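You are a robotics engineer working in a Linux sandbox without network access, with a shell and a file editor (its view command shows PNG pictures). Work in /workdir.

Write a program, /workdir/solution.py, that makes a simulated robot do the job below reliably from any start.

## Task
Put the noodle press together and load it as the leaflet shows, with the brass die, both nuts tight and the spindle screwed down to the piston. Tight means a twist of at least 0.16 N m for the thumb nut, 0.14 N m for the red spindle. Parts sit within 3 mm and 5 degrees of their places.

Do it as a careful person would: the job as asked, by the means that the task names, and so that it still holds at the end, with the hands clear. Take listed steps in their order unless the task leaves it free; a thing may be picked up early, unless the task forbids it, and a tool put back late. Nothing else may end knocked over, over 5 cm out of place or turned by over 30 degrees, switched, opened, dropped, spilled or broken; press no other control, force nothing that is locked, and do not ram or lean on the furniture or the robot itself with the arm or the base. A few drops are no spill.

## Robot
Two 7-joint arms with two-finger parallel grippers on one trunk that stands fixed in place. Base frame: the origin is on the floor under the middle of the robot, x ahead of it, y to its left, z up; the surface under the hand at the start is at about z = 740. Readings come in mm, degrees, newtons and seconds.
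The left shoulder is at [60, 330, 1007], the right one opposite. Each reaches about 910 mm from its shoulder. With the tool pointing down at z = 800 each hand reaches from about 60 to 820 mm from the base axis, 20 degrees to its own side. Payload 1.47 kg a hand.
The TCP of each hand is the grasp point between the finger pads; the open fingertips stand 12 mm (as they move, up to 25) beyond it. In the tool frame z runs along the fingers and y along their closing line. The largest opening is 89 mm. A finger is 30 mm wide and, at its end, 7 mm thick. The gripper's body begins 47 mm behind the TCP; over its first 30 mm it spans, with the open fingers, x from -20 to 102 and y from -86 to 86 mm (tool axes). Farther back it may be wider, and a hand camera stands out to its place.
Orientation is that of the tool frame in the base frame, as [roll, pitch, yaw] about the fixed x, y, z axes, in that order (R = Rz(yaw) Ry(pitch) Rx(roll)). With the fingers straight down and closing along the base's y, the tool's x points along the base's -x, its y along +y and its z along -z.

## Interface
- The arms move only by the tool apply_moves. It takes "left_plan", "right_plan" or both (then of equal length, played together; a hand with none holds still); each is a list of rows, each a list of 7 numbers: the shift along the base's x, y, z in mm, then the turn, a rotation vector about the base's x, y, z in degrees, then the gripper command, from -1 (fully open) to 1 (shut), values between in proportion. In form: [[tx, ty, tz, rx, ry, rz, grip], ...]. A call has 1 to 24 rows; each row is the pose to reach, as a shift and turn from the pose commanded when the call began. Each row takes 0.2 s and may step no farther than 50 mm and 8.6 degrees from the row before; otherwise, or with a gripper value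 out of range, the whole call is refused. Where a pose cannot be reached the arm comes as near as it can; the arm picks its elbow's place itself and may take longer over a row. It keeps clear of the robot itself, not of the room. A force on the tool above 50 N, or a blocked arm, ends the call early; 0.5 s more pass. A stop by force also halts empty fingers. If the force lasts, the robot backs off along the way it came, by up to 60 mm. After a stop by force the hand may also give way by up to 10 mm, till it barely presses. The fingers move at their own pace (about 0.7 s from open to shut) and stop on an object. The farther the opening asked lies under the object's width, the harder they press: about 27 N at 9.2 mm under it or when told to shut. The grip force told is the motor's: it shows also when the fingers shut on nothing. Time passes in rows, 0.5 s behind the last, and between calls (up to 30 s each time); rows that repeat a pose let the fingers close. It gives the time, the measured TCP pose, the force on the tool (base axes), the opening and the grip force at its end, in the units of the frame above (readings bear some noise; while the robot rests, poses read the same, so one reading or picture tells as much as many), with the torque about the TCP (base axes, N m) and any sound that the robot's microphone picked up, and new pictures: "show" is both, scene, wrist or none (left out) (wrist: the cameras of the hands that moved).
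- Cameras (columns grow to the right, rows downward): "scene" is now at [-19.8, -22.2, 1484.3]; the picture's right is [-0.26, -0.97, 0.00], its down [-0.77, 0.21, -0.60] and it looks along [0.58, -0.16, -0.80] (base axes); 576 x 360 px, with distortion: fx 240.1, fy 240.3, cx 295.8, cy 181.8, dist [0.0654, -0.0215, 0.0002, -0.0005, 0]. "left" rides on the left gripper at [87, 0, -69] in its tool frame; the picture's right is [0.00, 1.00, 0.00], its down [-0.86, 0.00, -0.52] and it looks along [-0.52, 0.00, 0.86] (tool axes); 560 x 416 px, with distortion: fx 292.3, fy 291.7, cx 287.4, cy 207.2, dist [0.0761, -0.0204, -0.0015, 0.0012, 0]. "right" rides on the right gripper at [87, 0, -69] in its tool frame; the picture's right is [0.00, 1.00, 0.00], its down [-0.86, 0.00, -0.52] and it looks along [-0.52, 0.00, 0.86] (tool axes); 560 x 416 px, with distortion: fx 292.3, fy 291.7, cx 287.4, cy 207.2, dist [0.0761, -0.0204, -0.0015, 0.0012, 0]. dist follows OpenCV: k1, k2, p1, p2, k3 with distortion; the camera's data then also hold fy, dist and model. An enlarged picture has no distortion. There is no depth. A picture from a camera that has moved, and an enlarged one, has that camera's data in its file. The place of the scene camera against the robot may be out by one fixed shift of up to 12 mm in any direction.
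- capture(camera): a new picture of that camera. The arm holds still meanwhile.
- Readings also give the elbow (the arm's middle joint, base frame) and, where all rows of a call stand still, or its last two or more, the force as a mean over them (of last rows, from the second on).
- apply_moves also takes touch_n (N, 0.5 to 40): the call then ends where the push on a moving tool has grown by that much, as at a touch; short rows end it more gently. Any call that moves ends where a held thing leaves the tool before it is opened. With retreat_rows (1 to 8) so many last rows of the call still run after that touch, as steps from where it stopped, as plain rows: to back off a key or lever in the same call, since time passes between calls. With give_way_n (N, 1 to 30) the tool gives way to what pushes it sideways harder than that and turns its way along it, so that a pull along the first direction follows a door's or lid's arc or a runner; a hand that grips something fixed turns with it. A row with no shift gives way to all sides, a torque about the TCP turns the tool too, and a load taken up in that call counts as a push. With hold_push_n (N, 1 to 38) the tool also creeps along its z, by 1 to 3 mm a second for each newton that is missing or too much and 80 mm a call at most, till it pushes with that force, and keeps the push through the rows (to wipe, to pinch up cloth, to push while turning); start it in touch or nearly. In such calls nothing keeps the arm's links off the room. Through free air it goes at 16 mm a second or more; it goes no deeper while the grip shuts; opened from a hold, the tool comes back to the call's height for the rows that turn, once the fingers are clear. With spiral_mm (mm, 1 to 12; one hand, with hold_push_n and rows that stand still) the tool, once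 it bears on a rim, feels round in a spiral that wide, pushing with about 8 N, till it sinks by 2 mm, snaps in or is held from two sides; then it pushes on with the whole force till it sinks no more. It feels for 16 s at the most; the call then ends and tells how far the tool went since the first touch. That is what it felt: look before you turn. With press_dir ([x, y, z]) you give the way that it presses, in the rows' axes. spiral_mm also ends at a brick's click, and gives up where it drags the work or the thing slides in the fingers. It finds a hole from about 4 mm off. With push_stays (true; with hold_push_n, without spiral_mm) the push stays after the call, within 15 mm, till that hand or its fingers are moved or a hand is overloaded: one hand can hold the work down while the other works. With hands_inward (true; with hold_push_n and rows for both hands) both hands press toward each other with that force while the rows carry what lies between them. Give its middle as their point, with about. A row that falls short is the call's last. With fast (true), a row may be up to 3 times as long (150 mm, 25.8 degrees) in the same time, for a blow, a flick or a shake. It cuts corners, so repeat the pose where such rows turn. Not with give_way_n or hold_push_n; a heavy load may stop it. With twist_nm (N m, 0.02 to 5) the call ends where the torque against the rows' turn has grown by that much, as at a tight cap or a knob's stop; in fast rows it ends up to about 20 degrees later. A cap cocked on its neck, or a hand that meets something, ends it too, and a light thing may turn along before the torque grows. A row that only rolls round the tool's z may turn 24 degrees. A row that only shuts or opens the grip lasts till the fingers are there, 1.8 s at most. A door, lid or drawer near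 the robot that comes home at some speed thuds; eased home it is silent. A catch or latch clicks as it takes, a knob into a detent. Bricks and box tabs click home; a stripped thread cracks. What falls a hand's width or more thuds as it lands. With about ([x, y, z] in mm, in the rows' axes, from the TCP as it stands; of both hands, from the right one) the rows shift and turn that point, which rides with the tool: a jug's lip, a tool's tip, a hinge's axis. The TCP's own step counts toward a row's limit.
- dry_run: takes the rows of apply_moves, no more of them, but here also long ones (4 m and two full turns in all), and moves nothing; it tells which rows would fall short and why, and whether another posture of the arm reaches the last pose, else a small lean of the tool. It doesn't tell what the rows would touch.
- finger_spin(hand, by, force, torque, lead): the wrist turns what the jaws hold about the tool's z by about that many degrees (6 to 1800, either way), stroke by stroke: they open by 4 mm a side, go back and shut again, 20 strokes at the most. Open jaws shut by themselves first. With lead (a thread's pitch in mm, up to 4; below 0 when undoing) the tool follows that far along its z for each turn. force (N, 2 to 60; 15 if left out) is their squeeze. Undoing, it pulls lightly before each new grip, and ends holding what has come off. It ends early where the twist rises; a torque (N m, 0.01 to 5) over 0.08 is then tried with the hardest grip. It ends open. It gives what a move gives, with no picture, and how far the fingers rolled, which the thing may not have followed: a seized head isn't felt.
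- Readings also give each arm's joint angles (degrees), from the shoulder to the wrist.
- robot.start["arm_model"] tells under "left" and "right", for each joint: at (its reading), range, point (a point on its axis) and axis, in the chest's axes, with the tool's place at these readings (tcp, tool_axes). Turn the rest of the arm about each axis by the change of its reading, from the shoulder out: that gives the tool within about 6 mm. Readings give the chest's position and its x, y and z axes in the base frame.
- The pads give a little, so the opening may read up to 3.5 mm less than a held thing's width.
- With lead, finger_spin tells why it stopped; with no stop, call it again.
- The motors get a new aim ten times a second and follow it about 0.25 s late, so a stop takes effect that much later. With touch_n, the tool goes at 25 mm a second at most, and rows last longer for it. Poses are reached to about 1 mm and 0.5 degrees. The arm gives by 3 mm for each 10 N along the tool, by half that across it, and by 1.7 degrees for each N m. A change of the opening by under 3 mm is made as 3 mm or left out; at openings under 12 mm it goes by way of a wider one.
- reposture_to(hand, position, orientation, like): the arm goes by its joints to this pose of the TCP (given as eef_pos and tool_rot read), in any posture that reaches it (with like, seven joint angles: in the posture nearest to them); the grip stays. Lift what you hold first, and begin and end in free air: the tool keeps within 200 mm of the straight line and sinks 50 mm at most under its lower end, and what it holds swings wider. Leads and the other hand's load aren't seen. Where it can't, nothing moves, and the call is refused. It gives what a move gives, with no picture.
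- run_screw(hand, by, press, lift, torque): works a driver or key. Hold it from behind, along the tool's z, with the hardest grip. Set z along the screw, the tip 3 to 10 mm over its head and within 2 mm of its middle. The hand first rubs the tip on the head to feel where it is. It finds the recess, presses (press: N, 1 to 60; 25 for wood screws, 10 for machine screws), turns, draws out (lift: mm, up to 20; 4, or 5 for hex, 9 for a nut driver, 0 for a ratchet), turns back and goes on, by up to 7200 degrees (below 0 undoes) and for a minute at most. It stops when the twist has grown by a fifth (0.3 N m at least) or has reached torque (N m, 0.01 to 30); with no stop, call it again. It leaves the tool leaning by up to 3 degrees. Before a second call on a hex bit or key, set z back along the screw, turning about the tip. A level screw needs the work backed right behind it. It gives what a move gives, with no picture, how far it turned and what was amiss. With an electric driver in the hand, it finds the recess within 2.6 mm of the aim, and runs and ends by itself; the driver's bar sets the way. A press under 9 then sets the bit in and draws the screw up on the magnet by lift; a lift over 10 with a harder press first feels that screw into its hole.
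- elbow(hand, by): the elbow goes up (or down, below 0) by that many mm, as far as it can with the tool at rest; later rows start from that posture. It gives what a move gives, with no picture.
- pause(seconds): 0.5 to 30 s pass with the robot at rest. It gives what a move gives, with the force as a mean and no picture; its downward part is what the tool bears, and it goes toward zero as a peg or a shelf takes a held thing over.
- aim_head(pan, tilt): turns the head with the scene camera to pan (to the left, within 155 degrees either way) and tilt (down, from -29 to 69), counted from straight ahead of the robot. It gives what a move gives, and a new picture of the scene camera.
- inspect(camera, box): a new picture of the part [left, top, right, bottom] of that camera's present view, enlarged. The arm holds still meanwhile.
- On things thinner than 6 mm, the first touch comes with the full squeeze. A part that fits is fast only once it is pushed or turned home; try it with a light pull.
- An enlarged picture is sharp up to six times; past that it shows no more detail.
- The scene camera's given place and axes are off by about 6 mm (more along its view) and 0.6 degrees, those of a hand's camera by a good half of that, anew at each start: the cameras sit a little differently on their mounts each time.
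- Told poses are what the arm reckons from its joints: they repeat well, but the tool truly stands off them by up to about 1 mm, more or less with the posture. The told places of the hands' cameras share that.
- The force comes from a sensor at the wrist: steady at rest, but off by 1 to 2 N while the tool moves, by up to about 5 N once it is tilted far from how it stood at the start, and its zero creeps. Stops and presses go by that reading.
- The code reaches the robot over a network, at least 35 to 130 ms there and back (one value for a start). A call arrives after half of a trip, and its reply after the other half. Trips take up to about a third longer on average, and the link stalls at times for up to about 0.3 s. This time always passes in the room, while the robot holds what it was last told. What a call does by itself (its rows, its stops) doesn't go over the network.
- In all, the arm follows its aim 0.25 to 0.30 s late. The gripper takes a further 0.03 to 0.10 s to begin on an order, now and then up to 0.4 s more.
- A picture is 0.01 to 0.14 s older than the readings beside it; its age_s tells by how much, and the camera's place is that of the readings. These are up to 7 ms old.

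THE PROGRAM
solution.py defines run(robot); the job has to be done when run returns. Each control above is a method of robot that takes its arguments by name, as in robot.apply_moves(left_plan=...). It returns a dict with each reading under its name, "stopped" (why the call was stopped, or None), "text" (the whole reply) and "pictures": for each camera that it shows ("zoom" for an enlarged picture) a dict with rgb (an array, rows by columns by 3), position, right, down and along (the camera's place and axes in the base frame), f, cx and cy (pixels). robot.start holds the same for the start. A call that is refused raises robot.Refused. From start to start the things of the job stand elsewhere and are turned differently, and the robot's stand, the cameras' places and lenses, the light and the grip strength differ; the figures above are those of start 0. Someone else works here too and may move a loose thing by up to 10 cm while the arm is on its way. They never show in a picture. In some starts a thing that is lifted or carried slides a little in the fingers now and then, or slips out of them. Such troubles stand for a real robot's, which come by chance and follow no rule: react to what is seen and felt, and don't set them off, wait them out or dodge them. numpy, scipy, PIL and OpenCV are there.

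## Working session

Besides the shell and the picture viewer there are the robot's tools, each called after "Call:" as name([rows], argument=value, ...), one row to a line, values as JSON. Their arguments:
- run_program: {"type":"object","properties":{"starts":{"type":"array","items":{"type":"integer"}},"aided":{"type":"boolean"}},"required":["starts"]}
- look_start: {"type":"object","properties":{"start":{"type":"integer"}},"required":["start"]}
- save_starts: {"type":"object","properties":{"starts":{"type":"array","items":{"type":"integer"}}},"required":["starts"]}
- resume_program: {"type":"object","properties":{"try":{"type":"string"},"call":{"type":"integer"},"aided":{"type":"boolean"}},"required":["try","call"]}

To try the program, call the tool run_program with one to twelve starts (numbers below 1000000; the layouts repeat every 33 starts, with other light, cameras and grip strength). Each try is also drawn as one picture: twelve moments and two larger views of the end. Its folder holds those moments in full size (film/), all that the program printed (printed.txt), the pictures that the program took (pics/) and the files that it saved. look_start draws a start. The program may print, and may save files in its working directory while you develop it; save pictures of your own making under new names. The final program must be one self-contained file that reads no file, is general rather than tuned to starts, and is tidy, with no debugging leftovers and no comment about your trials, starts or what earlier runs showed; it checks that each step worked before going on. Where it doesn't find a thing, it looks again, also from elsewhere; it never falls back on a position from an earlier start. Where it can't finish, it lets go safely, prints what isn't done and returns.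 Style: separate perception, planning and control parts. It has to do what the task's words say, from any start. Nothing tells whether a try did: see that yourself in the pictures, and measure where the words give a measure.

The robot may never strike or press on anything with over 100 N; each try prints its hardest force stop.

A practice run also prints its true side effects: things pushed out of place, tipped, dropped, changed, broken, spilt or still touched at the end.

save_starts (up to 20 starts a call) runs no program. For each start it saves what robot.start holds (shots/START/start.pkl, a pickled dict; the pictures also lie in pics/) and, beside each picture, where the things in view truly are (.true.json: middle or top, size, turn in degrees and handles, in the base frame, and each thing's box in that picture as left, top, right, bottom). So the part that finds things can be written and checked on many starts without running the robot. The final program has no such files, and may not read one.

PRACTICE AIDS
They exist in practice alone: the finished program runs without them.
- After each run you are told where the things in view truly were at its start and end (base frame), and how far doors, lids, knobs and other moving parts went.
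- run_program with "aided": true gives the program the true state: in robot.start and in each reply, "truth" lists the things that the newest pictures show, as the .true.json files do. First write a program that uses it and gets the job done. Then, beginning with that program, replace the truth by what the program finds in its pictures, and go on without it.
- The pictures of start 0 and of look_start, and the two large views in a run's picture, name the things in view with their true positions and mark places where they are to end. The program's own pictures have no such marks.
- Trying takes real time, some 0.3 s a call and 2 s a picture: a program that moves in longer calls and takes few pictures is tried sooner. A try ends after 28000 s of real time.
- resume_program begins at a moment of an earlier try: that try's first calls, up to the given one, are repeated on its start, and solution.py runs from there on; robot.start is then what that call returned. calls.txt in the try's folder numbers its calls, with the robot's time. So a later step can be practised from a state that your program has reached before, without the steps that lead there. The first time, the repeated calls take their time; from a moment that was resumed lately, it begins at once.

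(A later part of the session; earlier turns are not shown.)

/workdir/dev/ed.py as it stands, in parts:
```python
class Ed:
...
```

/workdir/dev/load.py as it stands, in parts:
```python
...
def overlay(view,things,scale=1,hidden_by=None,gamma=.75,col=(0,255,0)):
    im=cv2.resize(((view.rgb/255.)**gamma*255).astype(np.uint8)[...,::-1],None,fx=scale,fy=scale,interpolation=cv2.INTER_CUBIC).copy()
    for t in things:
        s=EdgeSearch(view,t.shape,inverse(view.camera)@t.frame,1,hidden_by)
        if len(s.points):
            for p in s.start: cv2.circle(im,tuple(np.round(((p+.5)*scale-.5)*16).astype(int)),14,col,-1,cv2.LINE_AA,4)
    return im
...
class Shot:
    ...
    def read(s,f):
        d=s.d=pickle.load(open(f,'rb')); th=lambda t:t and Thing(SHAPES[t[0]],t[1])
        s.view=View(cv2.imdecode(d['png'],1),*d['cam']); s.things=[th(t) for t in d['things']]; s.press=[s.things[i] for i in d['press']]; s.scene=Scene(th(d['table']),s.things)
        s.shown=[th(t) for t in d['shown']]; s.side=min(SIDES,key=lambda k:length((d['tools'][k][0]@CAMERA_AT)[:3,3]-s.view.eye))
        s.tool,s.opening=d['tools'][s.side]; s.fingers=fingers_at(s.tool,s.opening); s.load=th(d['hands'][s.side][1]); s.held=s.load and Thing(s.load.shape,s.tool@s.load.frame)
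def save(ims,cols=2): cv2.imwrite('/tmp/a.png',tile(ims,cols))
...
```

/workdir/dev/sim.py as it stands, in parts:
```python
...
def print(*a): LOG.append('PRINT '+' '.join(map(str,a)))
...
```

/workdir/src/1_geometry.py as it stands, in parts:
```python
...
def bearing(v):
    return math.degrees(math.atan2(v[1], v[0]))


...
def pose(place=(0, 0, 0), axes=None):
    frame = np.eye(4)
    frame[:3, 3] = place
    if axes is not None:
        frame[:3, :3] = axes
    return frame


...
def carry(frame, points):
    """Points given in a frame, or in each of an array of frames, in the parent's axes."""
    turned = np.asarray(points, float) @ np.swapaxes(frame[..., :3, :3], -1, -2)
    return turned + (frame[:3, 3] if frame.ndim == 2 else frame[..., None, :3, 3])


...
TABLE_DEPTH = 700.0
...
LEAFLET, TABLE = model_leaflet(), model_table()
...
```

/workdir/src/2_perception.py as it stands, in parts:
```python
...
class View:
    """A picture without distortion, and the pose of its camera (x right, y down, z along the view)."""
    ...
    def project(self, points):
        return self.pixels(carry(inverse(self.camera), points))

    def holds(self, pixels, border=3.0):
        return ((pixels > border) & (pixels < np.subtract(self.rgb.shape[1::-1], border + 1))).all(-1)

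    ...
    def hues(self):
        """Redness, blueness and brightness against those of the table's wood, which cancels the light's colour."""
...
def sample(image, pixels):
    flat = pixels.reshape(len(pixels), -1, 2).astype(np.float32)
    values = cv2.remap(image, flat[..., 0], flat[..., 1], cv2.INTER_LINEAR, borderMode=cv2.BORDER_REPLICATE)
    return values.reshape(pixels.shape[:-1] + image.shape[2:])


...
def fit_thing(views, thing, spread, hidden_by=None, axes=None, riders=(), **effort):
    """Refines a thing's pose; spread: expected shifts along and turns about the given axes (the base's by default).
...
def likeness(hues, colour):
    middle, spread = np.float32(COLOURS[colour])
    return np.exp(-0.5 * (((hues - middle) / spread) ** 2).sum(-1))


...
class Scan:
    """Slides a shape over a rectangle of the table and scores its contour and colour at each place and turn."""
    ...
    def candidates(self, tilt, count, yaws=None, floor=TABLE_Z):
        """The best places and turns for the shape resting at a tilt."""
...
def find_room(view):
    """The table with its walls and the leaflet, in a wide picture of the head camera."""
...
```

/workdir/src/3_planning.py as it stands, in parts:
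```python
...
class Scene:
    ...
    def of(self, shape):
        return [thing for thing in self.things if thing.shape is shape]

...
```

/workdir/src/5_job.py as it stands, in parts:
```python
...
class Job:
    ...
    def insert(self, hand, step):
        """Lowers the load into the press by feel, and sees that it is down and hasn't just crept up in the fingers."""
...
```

```bash
cd /workdir; sed -n 340,650p src/3_planning.py
```

```text
        for count, spot in enumerate(free_spots(scene, shape, tilt, picks.skip, 14)):
            if count >= 5 and any(relay.cost < no_way_on for relay in relays):
                break
            there = Holds(puts.scene, shape, spot, Z * LIFT, picks.skip, slack=picks.slack)
            for take in best_carries([picks, there]):
                onward = min((way.cost for way in best_carries([there, puts])), default=no_way_on)
                relays.append(Relay(take.cost + onward, take))
    return min(relays, key=lambda relay: relay.cost, default=None)


Strokes = collections.namedtuple("Strokes", "cost side grip frame angle")


def plan_strokes(holds):
    """The hand, grip, first frame and angle of the strokes that turn a thing clockwise on its thread."""
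    angles = np.arange(0, 181, 360 // len(holds.frames))

    def stroke_costs(costs):
        worst = np.maximum.accumulate(np.stack([np.roll(costs, count, -1) for count in range(len(angles))], -1), -1)
        return worst[..., 1:] + 400 / angles[1:]
    queue = [(bound + grip.cost, side, number) for side in SIDES
             for number, (grip, bound) in enumerate(zip(holds.grips, stroke_costs(holds.bounds(side)).min((1, 2)))) if grip.family[0] == 0]
    best = Strokes(np.inf, *[None] * 4)
    for bound, side, number in sorted(queue)[:80]:
        if bound < best.cost:
            costs = stroke_costs(holds.exact(side, number)) + holds.grips[number].cost
            first, count = np.unravel_index(costs.argmin(), costs.shape)
            if costs.min() < best.cost:
                best = Strokes(costs.min(), side, holds.grips[number], holds.frames[first], angles[count + 1])
    if best.side is None:
        raise Trouble(f"no hand can turn the {holds.shape.name}")
    return best


def free_turn(scene, side, tool, centre, opening):
    """How far a hand can turn clockwise about an upright axis."""
    tools = np.array([turned_about(tool, centre, Z * -angle) for angle in range(10, 181, 10)])
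    free = np.isfinite(Postures(side, tools).strain()) & (scene.hand_gap(side, tools, opening) > 2.0)
    return 10.0 * np.cumprod(free).sum()


Handover = collections.namedtuple("Handover", "cost take put second meeting")


def plan_handover(scene, picks, puts):
    """How one hand takes a thing and passes it to the other, which can put it; second is that one's pose on the thing."""
    pairs = [(take, put) for side in SIDES for take in best_carries([picks], [side], 14)
             for put in best_carries([puts], [other_side(side)], 6)]
    best = None
    for take, put in sorted(pairs, key=lambda pair: pair[0].cost + pair[1].cost):
        if best and take.cost + put.cost + 1.0 > best.cost:
            break
        first, seconds = take.grip.frame, symmetries(picks.shape) @ put.grip.frame
        leaving = gripper_at(np.array([backed(first, way) for way in (0, 15, 35)]), roomy_opening(take.grip.width))
        coming = gripper_at(np.stack([backed(seconds, way) for way in (0, 15, 35, HOVER)], 1), roomy_opening(put.grip.width))
        gaps = np.minimum(gap_between(coming, gripper_at(first, take.grip.width)).min(1),
                          gap_between(gripper_at(seconds, put.grip.width), leaving))
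        for number in np.argsort(-gaps)[:4]:
            if gaps[number] > 2.5:
                cost, meeting = plan_meeting(scene, picks.skip, take.side, first, seconds[number])
                cost += take.cost + put.cost + 2 * crowding(gaps[number:number + 1])
                if cost < (best.cost if best else np.inf):
                    best = Handover(cost, take, put, seconds[number], meeting)
    return best


@functools.lru_cache(None)
def meeting_poses(side):
    """Poses in front of the robot in which a hand may take something from the other."""
    inward = -1 if side == "left" else 1
    return tool_of(side, list(itertools.product((360, 440, 520), range(-210, 211, 70), (900, 980, 1060),
                                                inward * np.arange(0, 76, 25), (-25, 0, 25), range(-120, 121, 30))))


def plan_meeting(scene, skip, giver, first, second):
    """The cost and the thing's frame where two hands with these poses on it can meet."""
    frames = meeting_poses(other_side(giver)) @ inverse(second)
    holders = ((giver, first), (other_side(giver), second))
    costs = (frames[:, 2, 3] - 900) / 100
    for side, grip in holders:
        live = np.isfinite(costs)
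        costs[live] += np.maximum(*[Postures(side, backed(frames[live] @ grip, way)).strain() for way in (0, HOVER)])
    for number in np.argsort(costs)[:min(150, np.isfinite(costs).sum())]:
        tools = [np.array([backed(frames[number] @ grip, way) for way in (0, HOVER)]) for _, grip in holders]
        arms = [arm_balls(side, each, 60) for (side, _), each in zip(holders, tools)]
        if (min(scene.gaps(*arm, skip).min() for arm in arms) >= scene.ROOMY
                and gap_between(*[Postures(side, each).balls() for (side, _), each in zip(holders, tools)]).min() > 40):
            return costs[number], frames[number]
    return np.inf, None


def plan_fetch(scene, picks, puts):
    """The best way to get a thing into a hand that can put it: a Carry, a Relay, a Handover, or None."""
    if not best_carries([picks]):
        return None
    plans = [(way.cost, way) for way in best_carries([picks, puts])]
    for planner, good_enough, extra in ((plan_relay, 18, 2), (plan_handover, 32, 10)):
        if all(cost > good_enough for cost, _ in plans):
            plans += [(plan.cost + extra, plan) for plan in [planner(scene, picks, puts)] if plan]
    trace("plans", picks.shape.name, [(type(p).__name__, round(c, 1), getattr(p, "take", p).side, getattr(p, "take", p).grip.family) for c, p in plans])
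    return min(plans, key=lambda pair: pair[0], default=(None, None))[1]


Drag = collections.namedtuple("Drag", "cost take shift")


def cost_to_take(scene, thing, **care):
    """The cost of the best hold on a loose thing, infinite if there is none."""
    holds = Holds(scene, thing.shape, thing.frame, Z * LIFT, [thing], **care)
    return min((way.cost for way in best_carries([holds])), default=np.inf)


def plan_drag(scene, thing, shift):
    """The best way to draw a flat thing, or the stand by its recess, over the table with the corner of the shut fingertips."""
    room = scene.gaps(thing.skin + np.linspace(0, shift, 12)[:, None], 0.0, [thing])[:, 1:].min(1)
    if room.min() < min(room[0] - 1, 10) or not scene.on_table(thing.skin + shift, 20):
        return Drag(np.inf, None, shift)
    if thing.shape is STAND:
        point = carry(thing.frame, Z * RECESS) + 14 * unit(shift)
    else:
        points = [np.append((thing.centre + way * unit(shift))[:2], thing.skin[:, 2].max()) for way in (0, 30)]
        point = points[int(thing.distance(points[0]) > 9)]
    attitudes = [rotation(Z * azimuth) @ rotation(Y * (180 + pitch))
                 for azimuth in range(0, 360, 10) for pitch in (-55, -45, -35, -25, 25, 35, 45, 55)]
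    tools = np.array([pose(point, axes) @ pose((15 * np.sign(axes[2, 0]), 0, -fingertip(0))) for axes in attitudes])
    coming = np.stack([backed(tools, HOVER), shifted(tools, Z * 12), shifted(tools, Z * LIFT)], 1)
    ways = np.concatenate([np.stack([shifted(tools, part) for part in np.linspace(0, shift, 6)], 1), coming, shifted(coming[:, 2:], shift)], 1)
    drags = []
    for side in SIDES:
        gaps = [scene.gaps(*arm_balls(side, poses, roomy_opening(0)), skip).min(1) for poses, skip in ((coming, ()), (ways, [thing]))]
        costs = Postures(side, ways).strain(0.5).max(1) + np.maximum(*[crowding(each - 3) for each in gaps])
        grip = Grip(inverse(thing.frame) @ tools[costs.argmin()], 0.0, 0.0, None)
        drags.append(Drag(costs.min() + length(shift) / 100, Carry(0.0, side, grip, [thing.frame]), shift))
    return min(drags, key=lambda drag: drag.cost)


def best_drag(scene, thing, shifts, cost_after):
    """Of the drags by some shifts, the one that is cheapest together with a cost of the moved thing; None if there is none."""
    drags = [drag for drag in (plan_drag(scene, thing, shift) for shift in shifts) if np.isfinite(drag.cost)]
    costs = [drag.cost + cost_after(Thing(thing.shape, shifted(thing.frame, drag.shift))) for drag in drags]
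    trace("drags", [(d.take.side, np.round(d.shift), round(d.cost, 1), round(c, 1)) for c, d in sorted(zip(costs, drags), key=lambda pair: pair[0])[:4]])
    return drags[np.argmin(costs)] if np.isfinite(costs).any() else None


def plan_drag_nearer(scene, thing):
    """How a flat thing that no hand can take is drawn nearer, best of all to where a hand can."""
    shifts = [way * rotation(Z * heading) @ unit((SHOULDERS[side] - thing.centre) * (1, 1, 0))
              for side in SIDES for heading in (0, -25, 25, -50, 50) for way in (40, 80, 120, 160, 200)]

    def cost_after(moved):
        return min(cost_to_take(scene.without(thing), moved), *[length(moved.centre - each) / 10 for each in SHOULDERS.values()])
    return best_drag(scene, thing, shifts, cost_after) if thing.skin[:, 2].max() < TABLE_Z + 32 else None


def plan_drag_aside(scene, stand, thing):
    """How the bare stand is drawn aside, so that a hand can take a thing behind its posts."""
    def cost_after(moved):
        costs = [cost_to_take(scene.without(stand).adding(moved), thing, **care) for care in CARE[1:]]
        return min(costs[0], costs[1] + 10)
    return best_drag(scene, stand, np.vstack([patch(circle(way, count=12), 0) for way in (40, 55, 80)]), cost_after)


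def plan_lookout(scene, side, tool, opening, load, marks):
    """A pose near a tool pose from which the hand's camera sees most of some points past the fingers and the load."""
    shifts = np.array(list(itertools.product(*[(0, -30, 30, -55, 55, -80, 80)] * 2, (0, 25, 50))), float)
    ways = np.array([[shifted(tool, part) for part in np.linspace(0, shift, 7)] for shift in shifts])
    local, fingers = carry(inverse(tool), (marks - shifts[:, None]).reshape(-1, 3)), fingers_at(np.eye(4), opening)
    seen = carry(inverse(CAMERA_AT), local)
    visible = ((np.abs(seen[:, :2]) < seen[:, 2:] * (0.9, 0.67)).all(1)
               & in_sight(local, CAMERA_AT[:3, 3], lambda points: np.minimum(load.distance(points), fingers(points)) - 3))
    gaps = scene.hand_gap(side, ways, opening, load)
    costs = (Postures(side, ways).strain(1.0).max(1) / 2 + np.linalg.norm(shifts, axis=1) / 50
             - 12 * visible.reshape(len(shifts), -1).mean(1))
    best = np.where(gaps.min(1) > min(gaps[0, 0] - 1, 8), costs, np.inf).argmin()
    trace("lookout", load.shape.name, shifts[best], visible.reshape(len(shifts), -1).mean(1)[[0, best]])
    return ways[best, -1]


def viewpoints(scene, side, target, distances):
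    """Free tool poses from which a hand's camera looks at a point, and their costs."""
    tools, costs = [], []
    for distance, slant, azimuth, roll in itertools.product(distances, (15, 32, 50), range(0, 360, 30), range(0, 360, 30)):
        axes = rotation(Z * azimuth) @ rotation(Y * (180 - slant)) @ rotation(Z * roll)
        tools.append(pose(target - distance * axes[:, 2], axes) @ inverse(CAMERA_AT))
        costs.append(2 * math.log(distance / distances[0]) + (angle_between(tools[-1][:3, 2], -Z) / 35) ** 2)
    tools = np.array(tools)
    costs = costs + Postures(side, tools).strain()
    live = np.flatnonzero(costs < 6)
    live = live[(scene.hand_gap(side, shifted(tools[live], Z * -25), FULL_OPENING) >= scene.ROOMY) & (tools[live, 2, 3] > TABLE_Z + 130)]
    return tools[live], costs[live]


def varied(tools, costs, count):
    """Some cheap poses that are turned far against each other."""
    chosen = [costs.argmin()]
    while len(chosen) < count:
        apart = 3 - np.einsum("aij,bij->ab", tools[:, :3, :3], tools[chosen, :3, :3])
        chosen.append((4 * np.sqrt(np.maximum(apart.min(1), 0)) - costs).argmax())
    return tools[chosen]


# --- routes ----------------------------------------------------------------------------------

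def stance_of(side, tool):
    """A tool pose as place, tilt against the arm's direction, and roll of the wrist; mixing stances never overwinds it."""
    axis = rotation(Z * -bearing(tool[:3, 3] - SHOULDERS[side])) @ tool[:3, 2]
    return np.concatenate([tool[:3, 3], swing(-Z, axis)[:2], Postures(side, tool).joints[6:]])


def tool_of(side, stance):
    """The tool pose of a stance, or of each in an array."""
    stance = np.asarray(stance, float)
    outward = stance[..., :3] - SHOULDERS[side]
    tool = np.tile(np.eye(4), stance.shape[:-1] + (1, 1))
    tool[..., :3, 3] = stance[..., :3]
    tool[..., :3, :3] = (Rotation.from_rotvec(Z * np.arctan2(outward[..., 1:2], outward[..., :1]))
                         * Rotation.from_rotvec(stance[..., 3:] * (1, 1, 0), degrees=True)).as_matrix() @ rotation(X * 180)
    roll = stance[..., 5:] - Postures(side, tool).joints[..., 6:]
    tool[..., :3, :3] = tool[..., :3, :3] @ Rotation.from_rotvec(Z * roll, degrees=True).as_matrix()
    return tool


def poses_along(side, route, step, turn_step, eased=False):
    """Tool poses along a route of stances, without its start; eased ones lie closer together at each corner."""
    stances = []
    for start, end in zip(route, route[1:]):
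        shares = np.linspace(0, 1, 40)
        axes = tool_of(side, start + np.outer(shares, end - start))[:, :3, :3]
        turns = np.linalg.norm(rotation_vector(axes[1:] @ np.swapaxes(axes[:-1], 1, 2)), axis=1)
        run = np.append(0, np.maximum(turns / turn_step, length(end[:3] - start[:3]) * shares[1] / step).cumsum())
        if run[-1] > 0.01:
            speeds = np.ones(math.ceil(run[-1]) + 2 * eased)
            if eased:
                speeds = np.minimum(np.minimum(speeds.cumsum(), speeds.cumsum()[::-1]) / 2.5, 1.0)
            stances += list(start + np.outer(np.interp(speeds.cumsum() / speeds.sum(), run / run[-1], shares), end - start))
    return tool_of(side, stances or route[-1:])


def within_reach(side, stance):
    """A stance drawn towards the shoulder until the arm reaches it."""
    inward = np.append(unit((SHOULDERS[side] - stance[:3]) * (1, 1, 0)), (0, 0, 0))
    return stance + inward * 1.3 * max(Postures(side, tool_of(side, stance)).reach - 630, 0)


def plain_routes(side, first, last, lowest):
    """Routes of stances that rise, cross and sink, some by way of the robot's side; the shortest first."""
    routes = [[first, last]] if length(first[:3] - last[:3]) < 60 or min(first[2], last[2]) > lowest else []
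    middle, upright = (first + last) / 2, np.array([1, 1, 1, 0.6, 0.3, 1])
    inward = np.append(unit((SHOULDERS[side] - middle[:3]) * (1, 1, 0)), (0, 0, 0))
    for height in np.arange(max(lowest, min(first[2], last[2])), 1200, 30):
        a, b, via = (within_reach(side, np.concatenate([stance[:2], [height], stance[3:]])) if stance[2] < height else stance
                     for stance in (first, last, middle))
        routes += [[first, a, b, last], [first, a, a * upright, b * upright, b, last]]
        for way in (110, 220):
            routes += [[first, a, via + way * inward, b, last], [first, a, a + way * inward, b + way * inward, b, last],
                       [first, a, a * upright + way * inward, b * upright + way * inward, b, last]]

    def effort(route):
        steps = np.diff(np.array(route)[:, :3], axis=0)
        return np.linalg.norm(steps, axis=1).sum() + np.abs(steps[:, 2]).sum() / 2
    return sorted(routes, key=effort)


def winding_route(first, last, lowest, is_free):
    """Grows free legs from either end towards random stances until they meet; gives None if they don't."""
    scale, random = np.array([1, 1, 1, 3, 3, 1.5]), np.random.default_rng(0)
    low, high = np.minimum(first, last) - (250, 200, 0, 25, 25, 50), np.maximum(first, last) + (40, 200, 250, 25, 25, 50)
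    low[2] = max(low[2], lowest)
    trees = [[first]], [[last]]

    def nearest(tree, stance):
        return min(tree, key=lambda branch: length((branch[-1] - stance) * scale))
    for count in range(500):
        aim = random.uniform(low, high)
        branch = nearest(trees[count % 2], aim)
        end = branch[-1] + (aim - branch[-1]) * min(1.0, 100 / length((aim - branch[-1]) * scale))
        if is_free([branch[-1], end]):
            trees[count % 2].append(branch + [end])
            rest = nearest(trees[1 - count % 2], end)
            if is_free([end, rest[-1]]):
                route = (branch + [end] + rest[::-1])[::-1 if count % 2 else 1]
                for index in range(len(route) - 2, 0, -1):
                    if is_free([route[index - 1], route[index + 1]]):
                        del route[index]
                return route
    return None


def plan_route(scene, side, start, end, opening, load=None, other_arm=None):
    """Stances through which a hand goes from one tool pose to another in free air, as low and direct as it can."""
    first, last = stance_of(side, start), stance_of(side, end)
    at_ends = scene.hand_gap(side, np.array([start, end]), opening, load, other_arm)
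    lowest = TABLE_Z + (115.0 if load is None else 82.0 + max(load.skin[:, 2].max(), 25.0))

    def is_free(route, margin=9.0):
        tools = poses_along(side, route, 14, 6)
        ways = [np.linalg.norm(tools[:, :3, 3] - stance[:3], axis=1) for stance in (first, last)]
        needed = np.minimum(margin, np.minimum(*[gap - 1.5 + 0.1 * way for gap, way in zip(at_ends, ways)]))
        postures = Postures(side, np.concatenate([[tool_of(side, route[0])], tools]))
        return (np.isfinite(postures.strain(1.0)[1:][ways[0] > 40]).all() and np.abs(np.diff(postures.joints, axis=0)).max() < 25
                and (scene.hand_gap(side, tools, opening, load, other_arm) > needed).all())
    for margin, route in itertools.product((22.0, 9.0), plain_routes(side, first, last, lowest)):
        if is_free(route, margin):
            return route
    route = winding_route(first, last, lowest, is_free)
    trace("winding", route and np.round(route))
    if route is None:
        raise Trouble(f"there is no free way for the {side} hand")
    return route
```

```bash
cd /workdir; cat dev/load.py; cat dev/hooks.py; cat dev/mk.py dev/x1.py; ls runs | tail -60 | tr '\n' ' '
```

```text
import glob,pickle,sys,time,os
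for f in sorted(glob.glob('/workdir/src/[0-9]_*.py')): exec(compile(open(f).read(),f,'exec'))
np.set_printoptions(precision=2,suppress=True,linewidth=170)
sys.path.insert(0,'/workdir/dev')
from rect import tile
NAMES={'noodle press stand':STAND,'noodle dish':DISH,'wooden cradle':CRADLE,'brass die':DIE,'slotted steel die':STEEL_DIE,'steel barrel':BARREL,'rice dough':DOUGH,'piston':PISTON,'cross bar':BAR,'thumb nut':NUT,'red spindle':SPINDLE,'spindle rest':REST,'dough board':BOARD}
def truth_thing(t):
    sh=NAMES[t['name']]; c=t['centre']
    return Thing(sh,pose((c[0],c[1],t['foot_top_z'][0]),rotation(Z*t['yaw'])))
def overlay(view,things,scale=1,hidden_by=None,gamma=.75,col=(0,255,0)):
    im=cv2.resize(((view.rgb/255.)**gamma*255).astype(np.uint8)[...,::-1],None,fx=scale,fy=scale,interpolation=cv2.INTER_CUBIC).copy()
    for t in things:
        s=EdgeSearch(view,t.shape,inverse(view.camera)@t.frame,1,hidden_by)
        if len(s.points):
            for p in s.start: cv2.circle(im,tuple(np.round(((p+.5)*scale-.5)*16).astype(int)),14,col,-1,cv2.LINE_AA,4)
    return im
SHAPES={s.name:s for s in ON_TABLE+[LEAFLET,TABLE]}
class Shot:
    def __init__(s,run,n):
        s.read(sorted(glob.glob('/workdir/runs/%s*/v%03d_*.pkl'%(run,n)),key=lambda f:len(f.split('/')[3]))[0])
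    def read(s,f):
        d=s.d=pickle.load(open(f,'rb')); th=lambda t:t and Thing(SHAPES[t[0]],t[1])
        s.view=View(cv2.imdecode(d['png'],1),*d['cam']); s.things=[th(t) for t in d['things']]; s.press=[s.things[i] for i in d['press']]; s.scene=Scene(th(d['table']),s.things)
        s.shown=[th(t) for t in d['shown']]; s.side=min(SIDES,key=lambda k:length((d['tools'][k][0]@CAMERA_AT)[:3,3]-s.view.eye))
        s.tool,s.opening=d['tools'][s.side]; s.fingers=fingers_at(s.tool,s.opening); s.load=th(d['hands'][s.side][1]); s.held=s.load and Thing(s.load.shape,s.tool@s.load.frame)
def save(ims,cols=2): cv2.imwrite('/tmp/a.png',tile(ims,cols))
def rectify(view,frame,z,x0,x1,y0,y1,s=14):
    xs=np.arange(x0,x1,1/s); ys=np.arange(y0,y1,1/s); P=np.stack(np.broadcast_arrays(xs[None],ys[:,None],z),-1).astype(float)
    px=view.project(carry(frame,P)).astype(np.float32); im=cv2.remap(((view.rgb/255.)**.8*255).astype(np.uint8)[...,::-1],px[...,0],px[...,1],cv2.INTER_CUBIC)
    for x in range(int(np.ceil(x0)),int(x1)):
        for y in range(int(np.ceil(y0)),int(y1)):
            if x%2==0 and y%2==0: cv2.circle(im,(int((x-x0)*s),int((y-y0)*s)),2 if x%10==0 and y%10==0 else 1,(0,255,0) if x%10 or y%10 else (0,0,255),-1)
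    return im
import json
def zoom_views(run,first,count):
    fs=sorted(glob.glob('/workdir/runs/%s*/pics/*_zoom.json'%run))[first:first+count]
    return [View.of(dict(json.load(open(f)),rgb=cv2.imread(f[:-4]+'png')[...,::-1].copy())) for f in fs]
def load_state(run,call=None):
    fs=sorted(glob.glob('/workdir/runs/%s*/state_c*.pkl'%run),key=lambda f:int(f.split('_c')[-1][:-4]))
    d=pickle.load(open(fs[-1] if call is None else [f for f in fs if f.endswith('_c%d.pkl'%call)][0],'rb')); th=lambda t:t and Thing(SHAPES[t[0]],t[1])
    job=Job.__new__(Job); job.scene=Scene(th(d['table']),[th(t) for t in d['things']]); job.press=[job.scene.things[i] for i in d['press']]; return job
trace=show=lambda *a:0
def last_shot(run,call):
    fs=sorted(glob.glob('/workdir/runs/%s/v*.pkl'%run)); best=None
    for f in fs:
        if pickle.load(open(f,'rb'))['calls']<=call: best=int(f.split('/v')[-1][:3])
    return Shot(run,best)
def job_of(s):
    job=Job.__new__(Job); job.scene=s.scene; job.press=s.press; return job
def top(sc,extra=(),s=.8):
    im=np.full((int(900*s),int(1600*s),3),255,np.uint8)
    P=lambda p:(int((800-p[1])*s),int((1100-p[0])*s))
    for t,c in [(t,(0,0,0)) for t in sc.things+[sc.table]]+[(t,(0,0,255)) for t in extra]:
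        for p in t.skin: cv2.circle(im,P(p),1,c,-1)
    return im


# ---- development hooks ----
import os,time,pickle,base64,traceback,zlib
np.set_printoptions(precision=2,suppress=True,linewidth=200)
_D={'n':0,'rig':None}
def _f(a):
    if isinstance(a,(float,np.floating)): return '%.2f'%a
    return str(a).replace('np.float64','').replace('array','')
def trace(*a):
    r=_D['rig']
    with open('log.txt','a') as f: _print('[%d %.0fs]'%(_D.get('calls',0),r.readings['t'] if r else 0),*map(_f,a),file=f)
_print=print
def print(*a): trace('PRINT',*a); _print(*a)
def show(view,things,tag,hidden_by=None):
    im=((view.rgb/255.)**.8*255).astype(np.uint8)[...,::-1].copy()
    for t in things:
        h=hidden_by
        if h is not None and getattr(h,'__name__','')=='before': h=h(t)
        s=EdgeSearch(view,t.shape,inverse(view.camera)@t.frame,1,h)
        if len(s.points):
            for p in s.start: cv2.circle(im,tuple(np.round(p*16).astype(int)),10,(0,255,0),-1,cv2.LINE_AA,4)
    if _D.get('last_truth') and tag in('look','placed','thread','load'):
        for t in things:
            c=[q for q in _D['last_truth'] if t.shape.name.split()[-1] in q['name'] and 'board' not in q['name'] and 'rest' not in q['name']]
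            if c: q=min(c,key=lambda q:length(t.centre-q['centre'])); trace('      err',t.centre-q['centre'])
    if _D.get('job') and _D['job'].scene:
        j=_D['job']; pickle.dump(dict(state(j),truth=_D.get('last_truth'),png=cv2.imencode('.png',view.rgb)[1],cam=(view.camera,view.f,*view.centre),shown=[(t.shape.name,t.frame) for t in things],tools={s:(h.tool,h.opening) for s,h in j.hands.items()}),open('v%03d_%s.pkl'%(_D['n']+1,tag),'wb'))
    _D['n']+=1; cv2.putText(im,'%d %s c%d'%(_D['n'],tag,_D.get('calls',0)),(4,14),0,.5,(0,255,255)); cv2.imwrite('v%03d_%s.jpg'%(_D['n'],tag),im)
_call=Rig.call
def _logged(self,name,**k):
    _D['rig']=self; r=_call(self,name,**k); _D['calls']=_D.get('calls',0)+1
    if r.get('stopped') and 'asked' not in r['stopped']: trace('STOP',name,r['stopped'])
    if _D.get('joints',1) and name in('apply_moves','reposture_to','elbow'):
        for s,h in self.hands.items():
            if s+'_plan' in k or k.get('hand')==s:
                P=Postures(s,h.tool); dv=h.joints-P.readings
                if np.abs(dv).max()>_D.get('joints',30): trace('   J',s[0],np.round(stance_of(s,h.tool)),'q',np.round(h.joints),'nat',np.round(P.readings),'elbow',np.round(h._reading('elbow')),np.round(P.elbow))
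    if name=='inspect' and r.get('truth'): _D['last_truth']=r['truth']
    return r
Rig.call=_logged
SHAPES={s.name:s for s in ON_TABLE+[LEAFLET,TABLE]}
def state(job):
    th=lambda t:(t.shape.name,t.frame)
    st=dict(table=th(job.scene.table),things=[th(t) for t in job.scene.things],press=[job.scene.things.index(t) for t in job.press],head=job.rig.head_error,pending=job.pending and job.scene.things.index(job.pending),last_seen=job.last_seen,
        hands={s:(h.asked,h.load and th(h.load),h.camera_error) for s,h in job.hands.items()},calls=_D.get('calls',0),
        lens={c:dict(f=p['f'],cx=p['cx'],cy=p['cy'],shape=np.shape(p['rgb'])) for c,p in job.rig.robot.start['pictures'].items()})
    return st
def dump(job,tag):
    if not job.scene: return
    pickle.dump(state(job),open('state_c%d.pkl'%_D.get('calls',0),'wb')); trace('== step',tag)
_init=Job.__init__
def _init2(self,robot): _init(self,robot); _D['job']=self
Job.__init__=_init2
def restore(job,st):
    th=lambda t:Thing(SHAPES[t[0]],t[1])
    job.scene=Scene(th(st['table']),[th(t) for t in st['things']]); job.press=[job.scene.things[i] for i in st['press']]; job.rig.head_error=st['head']
    for s,(a,l,e) in st['hands'].items(): h=job.hands[s]; h.asked=a; h.load=l and th(l); h.camera_error=e
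    job.rig.robot.start['pictures']={c:dict(p,rgb=np.zeros(p['shape'],np.uint8)) for c,p in st['lens'].items()}
    job.pending=st.get('pending') and job.scene.things[st['pending']]; job.last_seen=st.get('last_seen')
    _D['calls']=st['calls']; job.rig.aim_head()
import sys,glob,base64
s=''.join(open(f).read() for f in sorted(glob.glob('/workdir/src/[0-9]_*.py')))+open('/workdir/dev/hooks.py').read()
if len(sys.argv)>2: s+='\nSTATE=pickle.loads(base64.b64decode(%r))\n'%base64.b64encode(open(sys.argv[2],'rb').read()).decode()
s+=open(sys.argv[1]).read()
compile(s,'solution.py','exec'); open('/workdir/solution.py','w').write(s)
_run=run
def run(robot):
    t0=time.time()
    try: _run(robot)
    except Exception: print(traceback.format_exc()[-700:])
    print('real %.0f cpu %.0f'%(time.time()-t0,time.process_time()))
025_start3 025_start4 025_start7 025_start8 026_start10 026_start11 026_start12 026_start13 026_start14 026_start15 026_start16 026_start17 026_start18 026_start5 026_start6 026_start9 027_start0 027_start11 027_start14 027_start17 027_start19 027_start2 027_start34 027_start36 027_start39 027_start4 027_start40 027_start41 028_start14 029_start14 030_start14 031_start14 032_start14 033_start5 034_start14 034_start34 034_start38 034_start42 034_start43 034_start45 034_start46 034_start48 034_start5 034_start51 034_start52 034_start9 035_start9 036_start42 037_start13 037_start16 037_start18 037_start33 037_start35 037_start37 037_start44 037_start45 037_start46 037_start48 037_start7 037_start9 
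```

```bash
cd /workdir; export OMP_NUM_THREADS=1; cat > dev/g13.py <<'E'
exec(open('/workdir/dev/load.py').read())
runs=sorted(os.path.basename(r) for r in glob.glob('/workdir/runs/0[23][467]_*') if os.path.basename(r)[:3] in('026','027','034','037'))
L=pickle.load(open('/workdir/dev/layouts.pkl','rb'))
ims=[]
for r in runs:
    fs=sorted(glob.glob('/workdir/runs/%s/pics/*_zoom.json'%r))
    f=fs[0]; v=View.of(dict(json.load(open(f)),rgb=cv2.imread(f[:-4]+'png')[...,::-1].copy()))
    t,l=find_room(v)
    print(r,int(r.split('start')[1])%33,t.frame[:3,3].round(),round(bearing(t.frame[:3,0]),1),round(t.score,2),[(x.frame[:2,3].round(),round(x.score,2)) for x in l])
    if r in sys.argv[1:]: ims.append(overlay(v,[t]+l))
if ims: save(ims)
E
python3 dev/g13.py 037_start37 027_start4 | sort -k2 -n
```

```text
Traceback (most recent call last):
  File "/workdir/dev/g13.py", line 7, in <module>
    f=fs[0]; v=View.of(dict(json.load(open(f)),rgb=cv2.imread(f[:-4]+'png')[...,::-1].copy()))
      ~~^^^
IndexError: list index out of range
```

View /tmp/a.png

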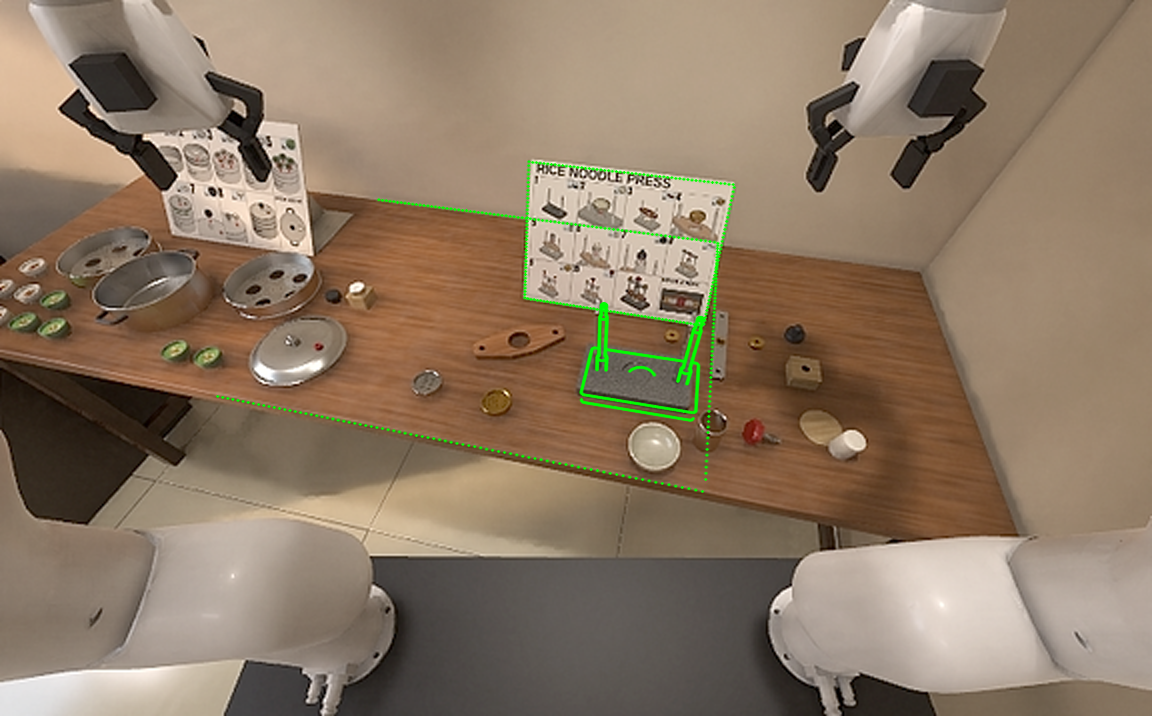

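```bash
cd /workdir; export OMP_NUM_THREADS=1; df -h . | tail -1; for r in 026 027 034 037; do echo $r $(ls runs/${r}_*/pics/*_zoom.json 2>/dev/null | wc -l); done; sed -i 's/^    f=fs\[0\]/    if not fs: continue\n    f=fs[0]/' dev/g13.py; python3 dev/g13.py | sort -k2 -n
```

```text
/dev/vda        252G  4.8G   77G   6% /
026 0
027 1195
034 1306
037 1193
027_start0 0 [ 617. -281.  738.] -10.6 0.73 [(array([737.,  70.]), 0.7)]
037_start33 0 [ 592. -306.  739.] -10.3 0.77 [(array([716.,  58.]), 0.75)]
027_start34 1 [ 772. -195.  740.] -9.9 0.78 [(array([886.,  81.]), 0.7)]
034_start34 1 [ 773. -196.  740.] -9.9 0.77 [(array([886.,  81.]), 0.69)]
027_start2 2 [655.  -4. 745.] 3.8 0.73 [(array([712., 360.]), 0.68)]
037_start35 2 [658.  22. 739.] 4.2 0.79 [(array([699., 378.]), 0.71)]
027_start36 3 [ 713. -219.  737.] -3.9 0.76 [(array([791.,  69.]), 0.8)]
027_start4 4 [ 606. -288.  746.] -12.1 0.69 [(array([701., -65.]), 0.76)]
037_start37 4 [741. 214. 734.] -11.8 0.64 [(array([714., -53.]), 0.79)]
034_start38 5 [701.  61. 736.] 13.1 0.78 [(array([722., 381.]), 0.69)]
034_start5 5 [728.  56. 741.] 13.3 0.77 [(array([737., 387.]), 0.74)]
027_start39 6 [ 731. -211.  737.] -3.1 0.74 [(array([831.,  70.]), 0.74)]
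027_start40 7 [716. 150. 737.] 14.2 0.73 [(array([739., 418.]), 0.58)]
037_start7 7 [710. 139. 747.] 14.5 0.77 [(array([737., 411.]), 0.67)]
027_start41 8 [ 657. -282.  736.] -10.3 0.75 [(array([819., -33.]), 0.72)]
034_start42 9 [815.  -8. 747.] 3.6 0.78 [(array([835., 381.]), 0.63)]
034_start9 9 [800.  -9. 738.] 3.4 0.82 [(array([819., 376.]), 0.77)]
037_start9 9 [800.  -9. 738.] 3.4 0.82 [(array([819., 376.]), 0.76)]
034_start43 10 [ 805. -232.  742.] -3.9 0.64 [(array([849.,  10.]), 0.71)]
027_start11 11 [ 699. -149.  739.] -7.9 0.82 [(array([824., 143.]), 0.74)]
037_start44 11 [ 691. -129.  738.] -8.1 0.7 [(array([822., 149.]), 0.67)]
034_start45 12 [ 777. -209.  743.] -7.2 0.78 [(array([924., 142.]), 0.7)]
037_start45 12 [ 777. -209.  742.] -7.2 0.77 [(array([924., 142.]), 0.7)]
034_start46 13 [ 665. -241.  743.] 8.0 0.76 [(array([717.,  45.]), 0.79)]
037_start13 13 [ 673. -233.  742.] 7.1 0.71 [(array([717.,  53.]), 0.72)]
037_start46 13 [ 665. -241.  744.] 8.0 0.75 [(array([717.,  45.]), 0.8)]
027_start14 14 [ 712. -333.  739.] -6.8 0.72 [(array([820.,  87.]), 0.66)]
034_start14 14 [ 712. -333.  739.] -6.8 0.72 [(array([821.,  87.]), 0.67)]
034_start48 15 [ 612. -302.  734.] -12.0 0.73 [(array([709.,   2.]), 0.7)]
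037_start48 15 [ 612. -302.  734.] -12.0 0.73 [(array([709.,   2.]), 0.7)]
037_start16 16 [ 665. -171.  743.] -2.5 0.79 [(array([712., 273.]), 0.73)]
027_start17 17 [807. -50. 740.] 1.7 0.77 [(array([851., 371.]), 0.69)]
034_start51 18 [ 746. -260.  742.] -6.1 0.68 [(array([898., -22.]), 0.73)]
037_start18 18 [ 763. -262.  744.] -5.4 0.66 [(array([898.,  -7.]), 0.74)]
027_start19 19 [721.  21. 742.] 7.3 0.78 [(array([743., 407.]), 0.73)]
034_start52 19 [705.  13. 739.] 6.7 0.81 [(array([743., 389.]), 0.69)]
```

```bash
cd /workdir; export OMP_NUM_THREADS=1; cp -r src dev/src_037; python3 dev/g13.py | sort -k2 -n > /tmp/before.txt; python3 - <<'E'
import sys; sys.path.insert(0,'dev')
from ed import Ed
with Ed('src/2_perception.py') as e:
    e.r('''def find_room(view):
    """The table with its walls and the leaflet, in a wide picture of the head camera."""
    table = Scan(view, TABLE, (450, -480), (920, 240)).candidates(0, 1, np.arange(-27, 27.1, 1.5))[0]
    table = fit_thing([view], table, (15, 15, 4, 0, 0, 2), reach=30.0, fine=4.0)
''','''def find_table(view):
    """The table top by its long edges; its right end is where the colour of the wood ends."""
    table = Scan(view, TABLE, (450, -480), (920, 240)).candidates(0, 1, np.arange(-27, 27.1, 1.5))[0]
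    shifts = np.arange(-800, 800, 10.0)
    pixels = view.project(carry(table.frame, [[(x, TABLE_END + shift, 0) for x in range(-300, 301, 40)] for shift in shifts]))
    wood = (likeness(sample(view.hues(), pixels), TABLE.colour) * view.holds(pixels)).mean(1)
    table.frame = table.frame @ pose(Y * shifts[np.cumsum(wood - 0.3).argmin()])
    return fit_thing([view], table, (15, 15, 4, 0, 0, 2), reach=30.0, fine=4.0)


def find_room(view):
    """The table with its walls and the leaflet, in a wide picture of the head camera."""
    table = find_table(view)
''')
with Ed('src/1_geometry.py') as e:
    e.r('TABLE_DEPTH = 700.0\n','TABLE_DEPTH, TABLE_END = 700.0, -500.0\n')
    e.r('front, right = -TABLE_DEPTH / 2, -500.0','front, right = -TABLE_DEPTH / 2, TABLE_END')
E
python3 dev/g13.py 037_start37 034_start43 034_start48 037_start18| sort -k2 -n > /tmp/after.txt; paste <(cut -c1-50 /tmp/before.txt) <(cut -c12-50 /tmp/after.txt) | sed 's/\[(a[a-z(\[0-9]*//g'
```

```text
027_start0 0 [ 617. -281.  738.] -10.6 0.73 	0 [ 617. -280.  738.] -10.6 0.73 
037_start33 0 [ 592. -306.  739.] -10.3 0.77 	 0 [ 592. -306.  739.] -10.3 0.77 
027_start34 1 [ 772. -195.  740.] -9.9 0.78 	 1 [ 772. -195.  740.] -9.9 0.78 
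034_start34 1 [ 773. -196.  740.] -9.9 0.77 	 1 [ 773. -196.  740.] -9.9 0.77 
027_start2 2 [655.  -4. 745.] 3.8 0.73 	2 [655.  -4. 745.] 3.8 0.73 
037_start35 2 [658.  22. 739.] 4.2 0.79 	 2 [658.  22. 739.] 4.2 0.79 
027_start36 3 [ 713. -219.  737.] -3.9 0.76 	 3 [ 713. -219.  737.] -3.9 0.76 
027_start4 4 [ 606. -288.  746.] -12.1 0.69 	4 [ 606. -288.  746.] -12.1 0.69 
037_start37 4 [741. 214. 734.] -11.8 0.64 	 4 [ 621. -272.  741.] -12.1 0.69 
034_start38 5 [701.  61. 736.] 13.1 0.78 	 5 [701.  61. 736.] 13.1 0.78 
034_start5 5 [728.  56. 741.] 13.3 0.77 	5 [728.  56. 741.] 13.3 0.77 
027_start39 6 [ 731. -211.  737.] -3.1 0.74 	 6 [ 730. -211.  738.] -3.1 0.74 
027_start40 7 [716. 150. 737.] 14.2 0.73 	 7 [716. 150. 737.] 14.2 0.73 
037_start7 7 [710. 139. 747.] 14.5 0.77 	7 [710. 139. 747.] 14.5 0.77 
027_start41 8 [ 657. -282.  736.] -10.3 0.75 	 8 [ 657. -282.  736.] -10.3 0.75 
034_start42 9 [815.  -8. 747.] 3.6 0.78 	 9 [815.  -8. 747.] 3.6 0.78 
034_start9 9 [800.  -9. 738.] 3.4 0.82 	9 [800.  -9. 738.] 3.4 0.82 
037_start9 9 [800.  -9. 738.] 3.4 0.82 	9 [800.  -9. 738.] 3.4 0.82 
034_start43 10 [ 805. -232.  742.] -3.9 0.64 	 10 [ 805. -232.  742.] -3.9 0.64 
027_start11 11 [ 699. -149.  739.] -7.9 0.82 	 11 [ 699. -149.  739.] -7.9 0.82 
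037_start44 11 [ 691. -129.  738.] -8.1 0.7 	 11 [ 691. -129.  738.] -8.1 0.7 
034_start45 12 [ 777. -209.  743.] -7.2 0.78 	 12 [ 777. -208.  743.] -7.2 0.78 
037_start45 12 [ 777. -209.  742.] -7.2 0.77 	 12 [ 777. -208.  743.] -7.2 0.77 
034_start46 13 [ 665. -241.  743.] 8.0 0.76 	 13 [ 665. -241.  743.] 8.0 0.76 
037_start13 13 [ 673. -233.  742.] 7.1 0.71 	 13 [ 673. -233.  742.] 7.1 0.71 
037_start46 13 [ 665. -241.  744.] 8.0 0.75 	 13 [ 665. -241.  744.] 8.0 0.75 
027_start14 14 [ 712. -333.  739.] -6.8 0.72 	 14 [ 712. -333.  739.] -6.8 0.72 
034_start14 14 [ 712. -333.  739.] -6.8 0.72 	 14 [ 712. -333.  739.] -6.8 0.72 
034_start48 15 [ 612. -302.  734.] -12.0 0.73 	 15 [ 612. -302.  734.] -12.0 0.73 
037_start48 15 [ 612. -302.  734.] -12.0 0.73 	 15 [ 612. -302.  734.] -12.0 0.73 
037_start16 16 [ 665. -171.  743.] -2.5 0.79 	 16 [ 665. -171.  743.] -2.5 0.79 
027_start17 17 [807. -50. 740.] 1.7 0.77 	 17 [807. -50. 740.] 1.7 0.77 
034_start51 18 [ 746. -260.  742.] -6.1 0.68 	 18 [ 746. -259.  743.] -6.1 0.68 
037_start18 18 [ 763. -262.  744.] -5.4 0.66 	 18 [ 763. -262.  744.] -5.4 0.66 
027_start19 19 [721.  21. 742.] 7.3 0.78 	 19 [721.  22. 742.] 7.3 0.78 
034_start52 19 [705.  13. 739.] 6.7 0.81 	 19 [705.  13. 739.] 6.7 0.81 
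```

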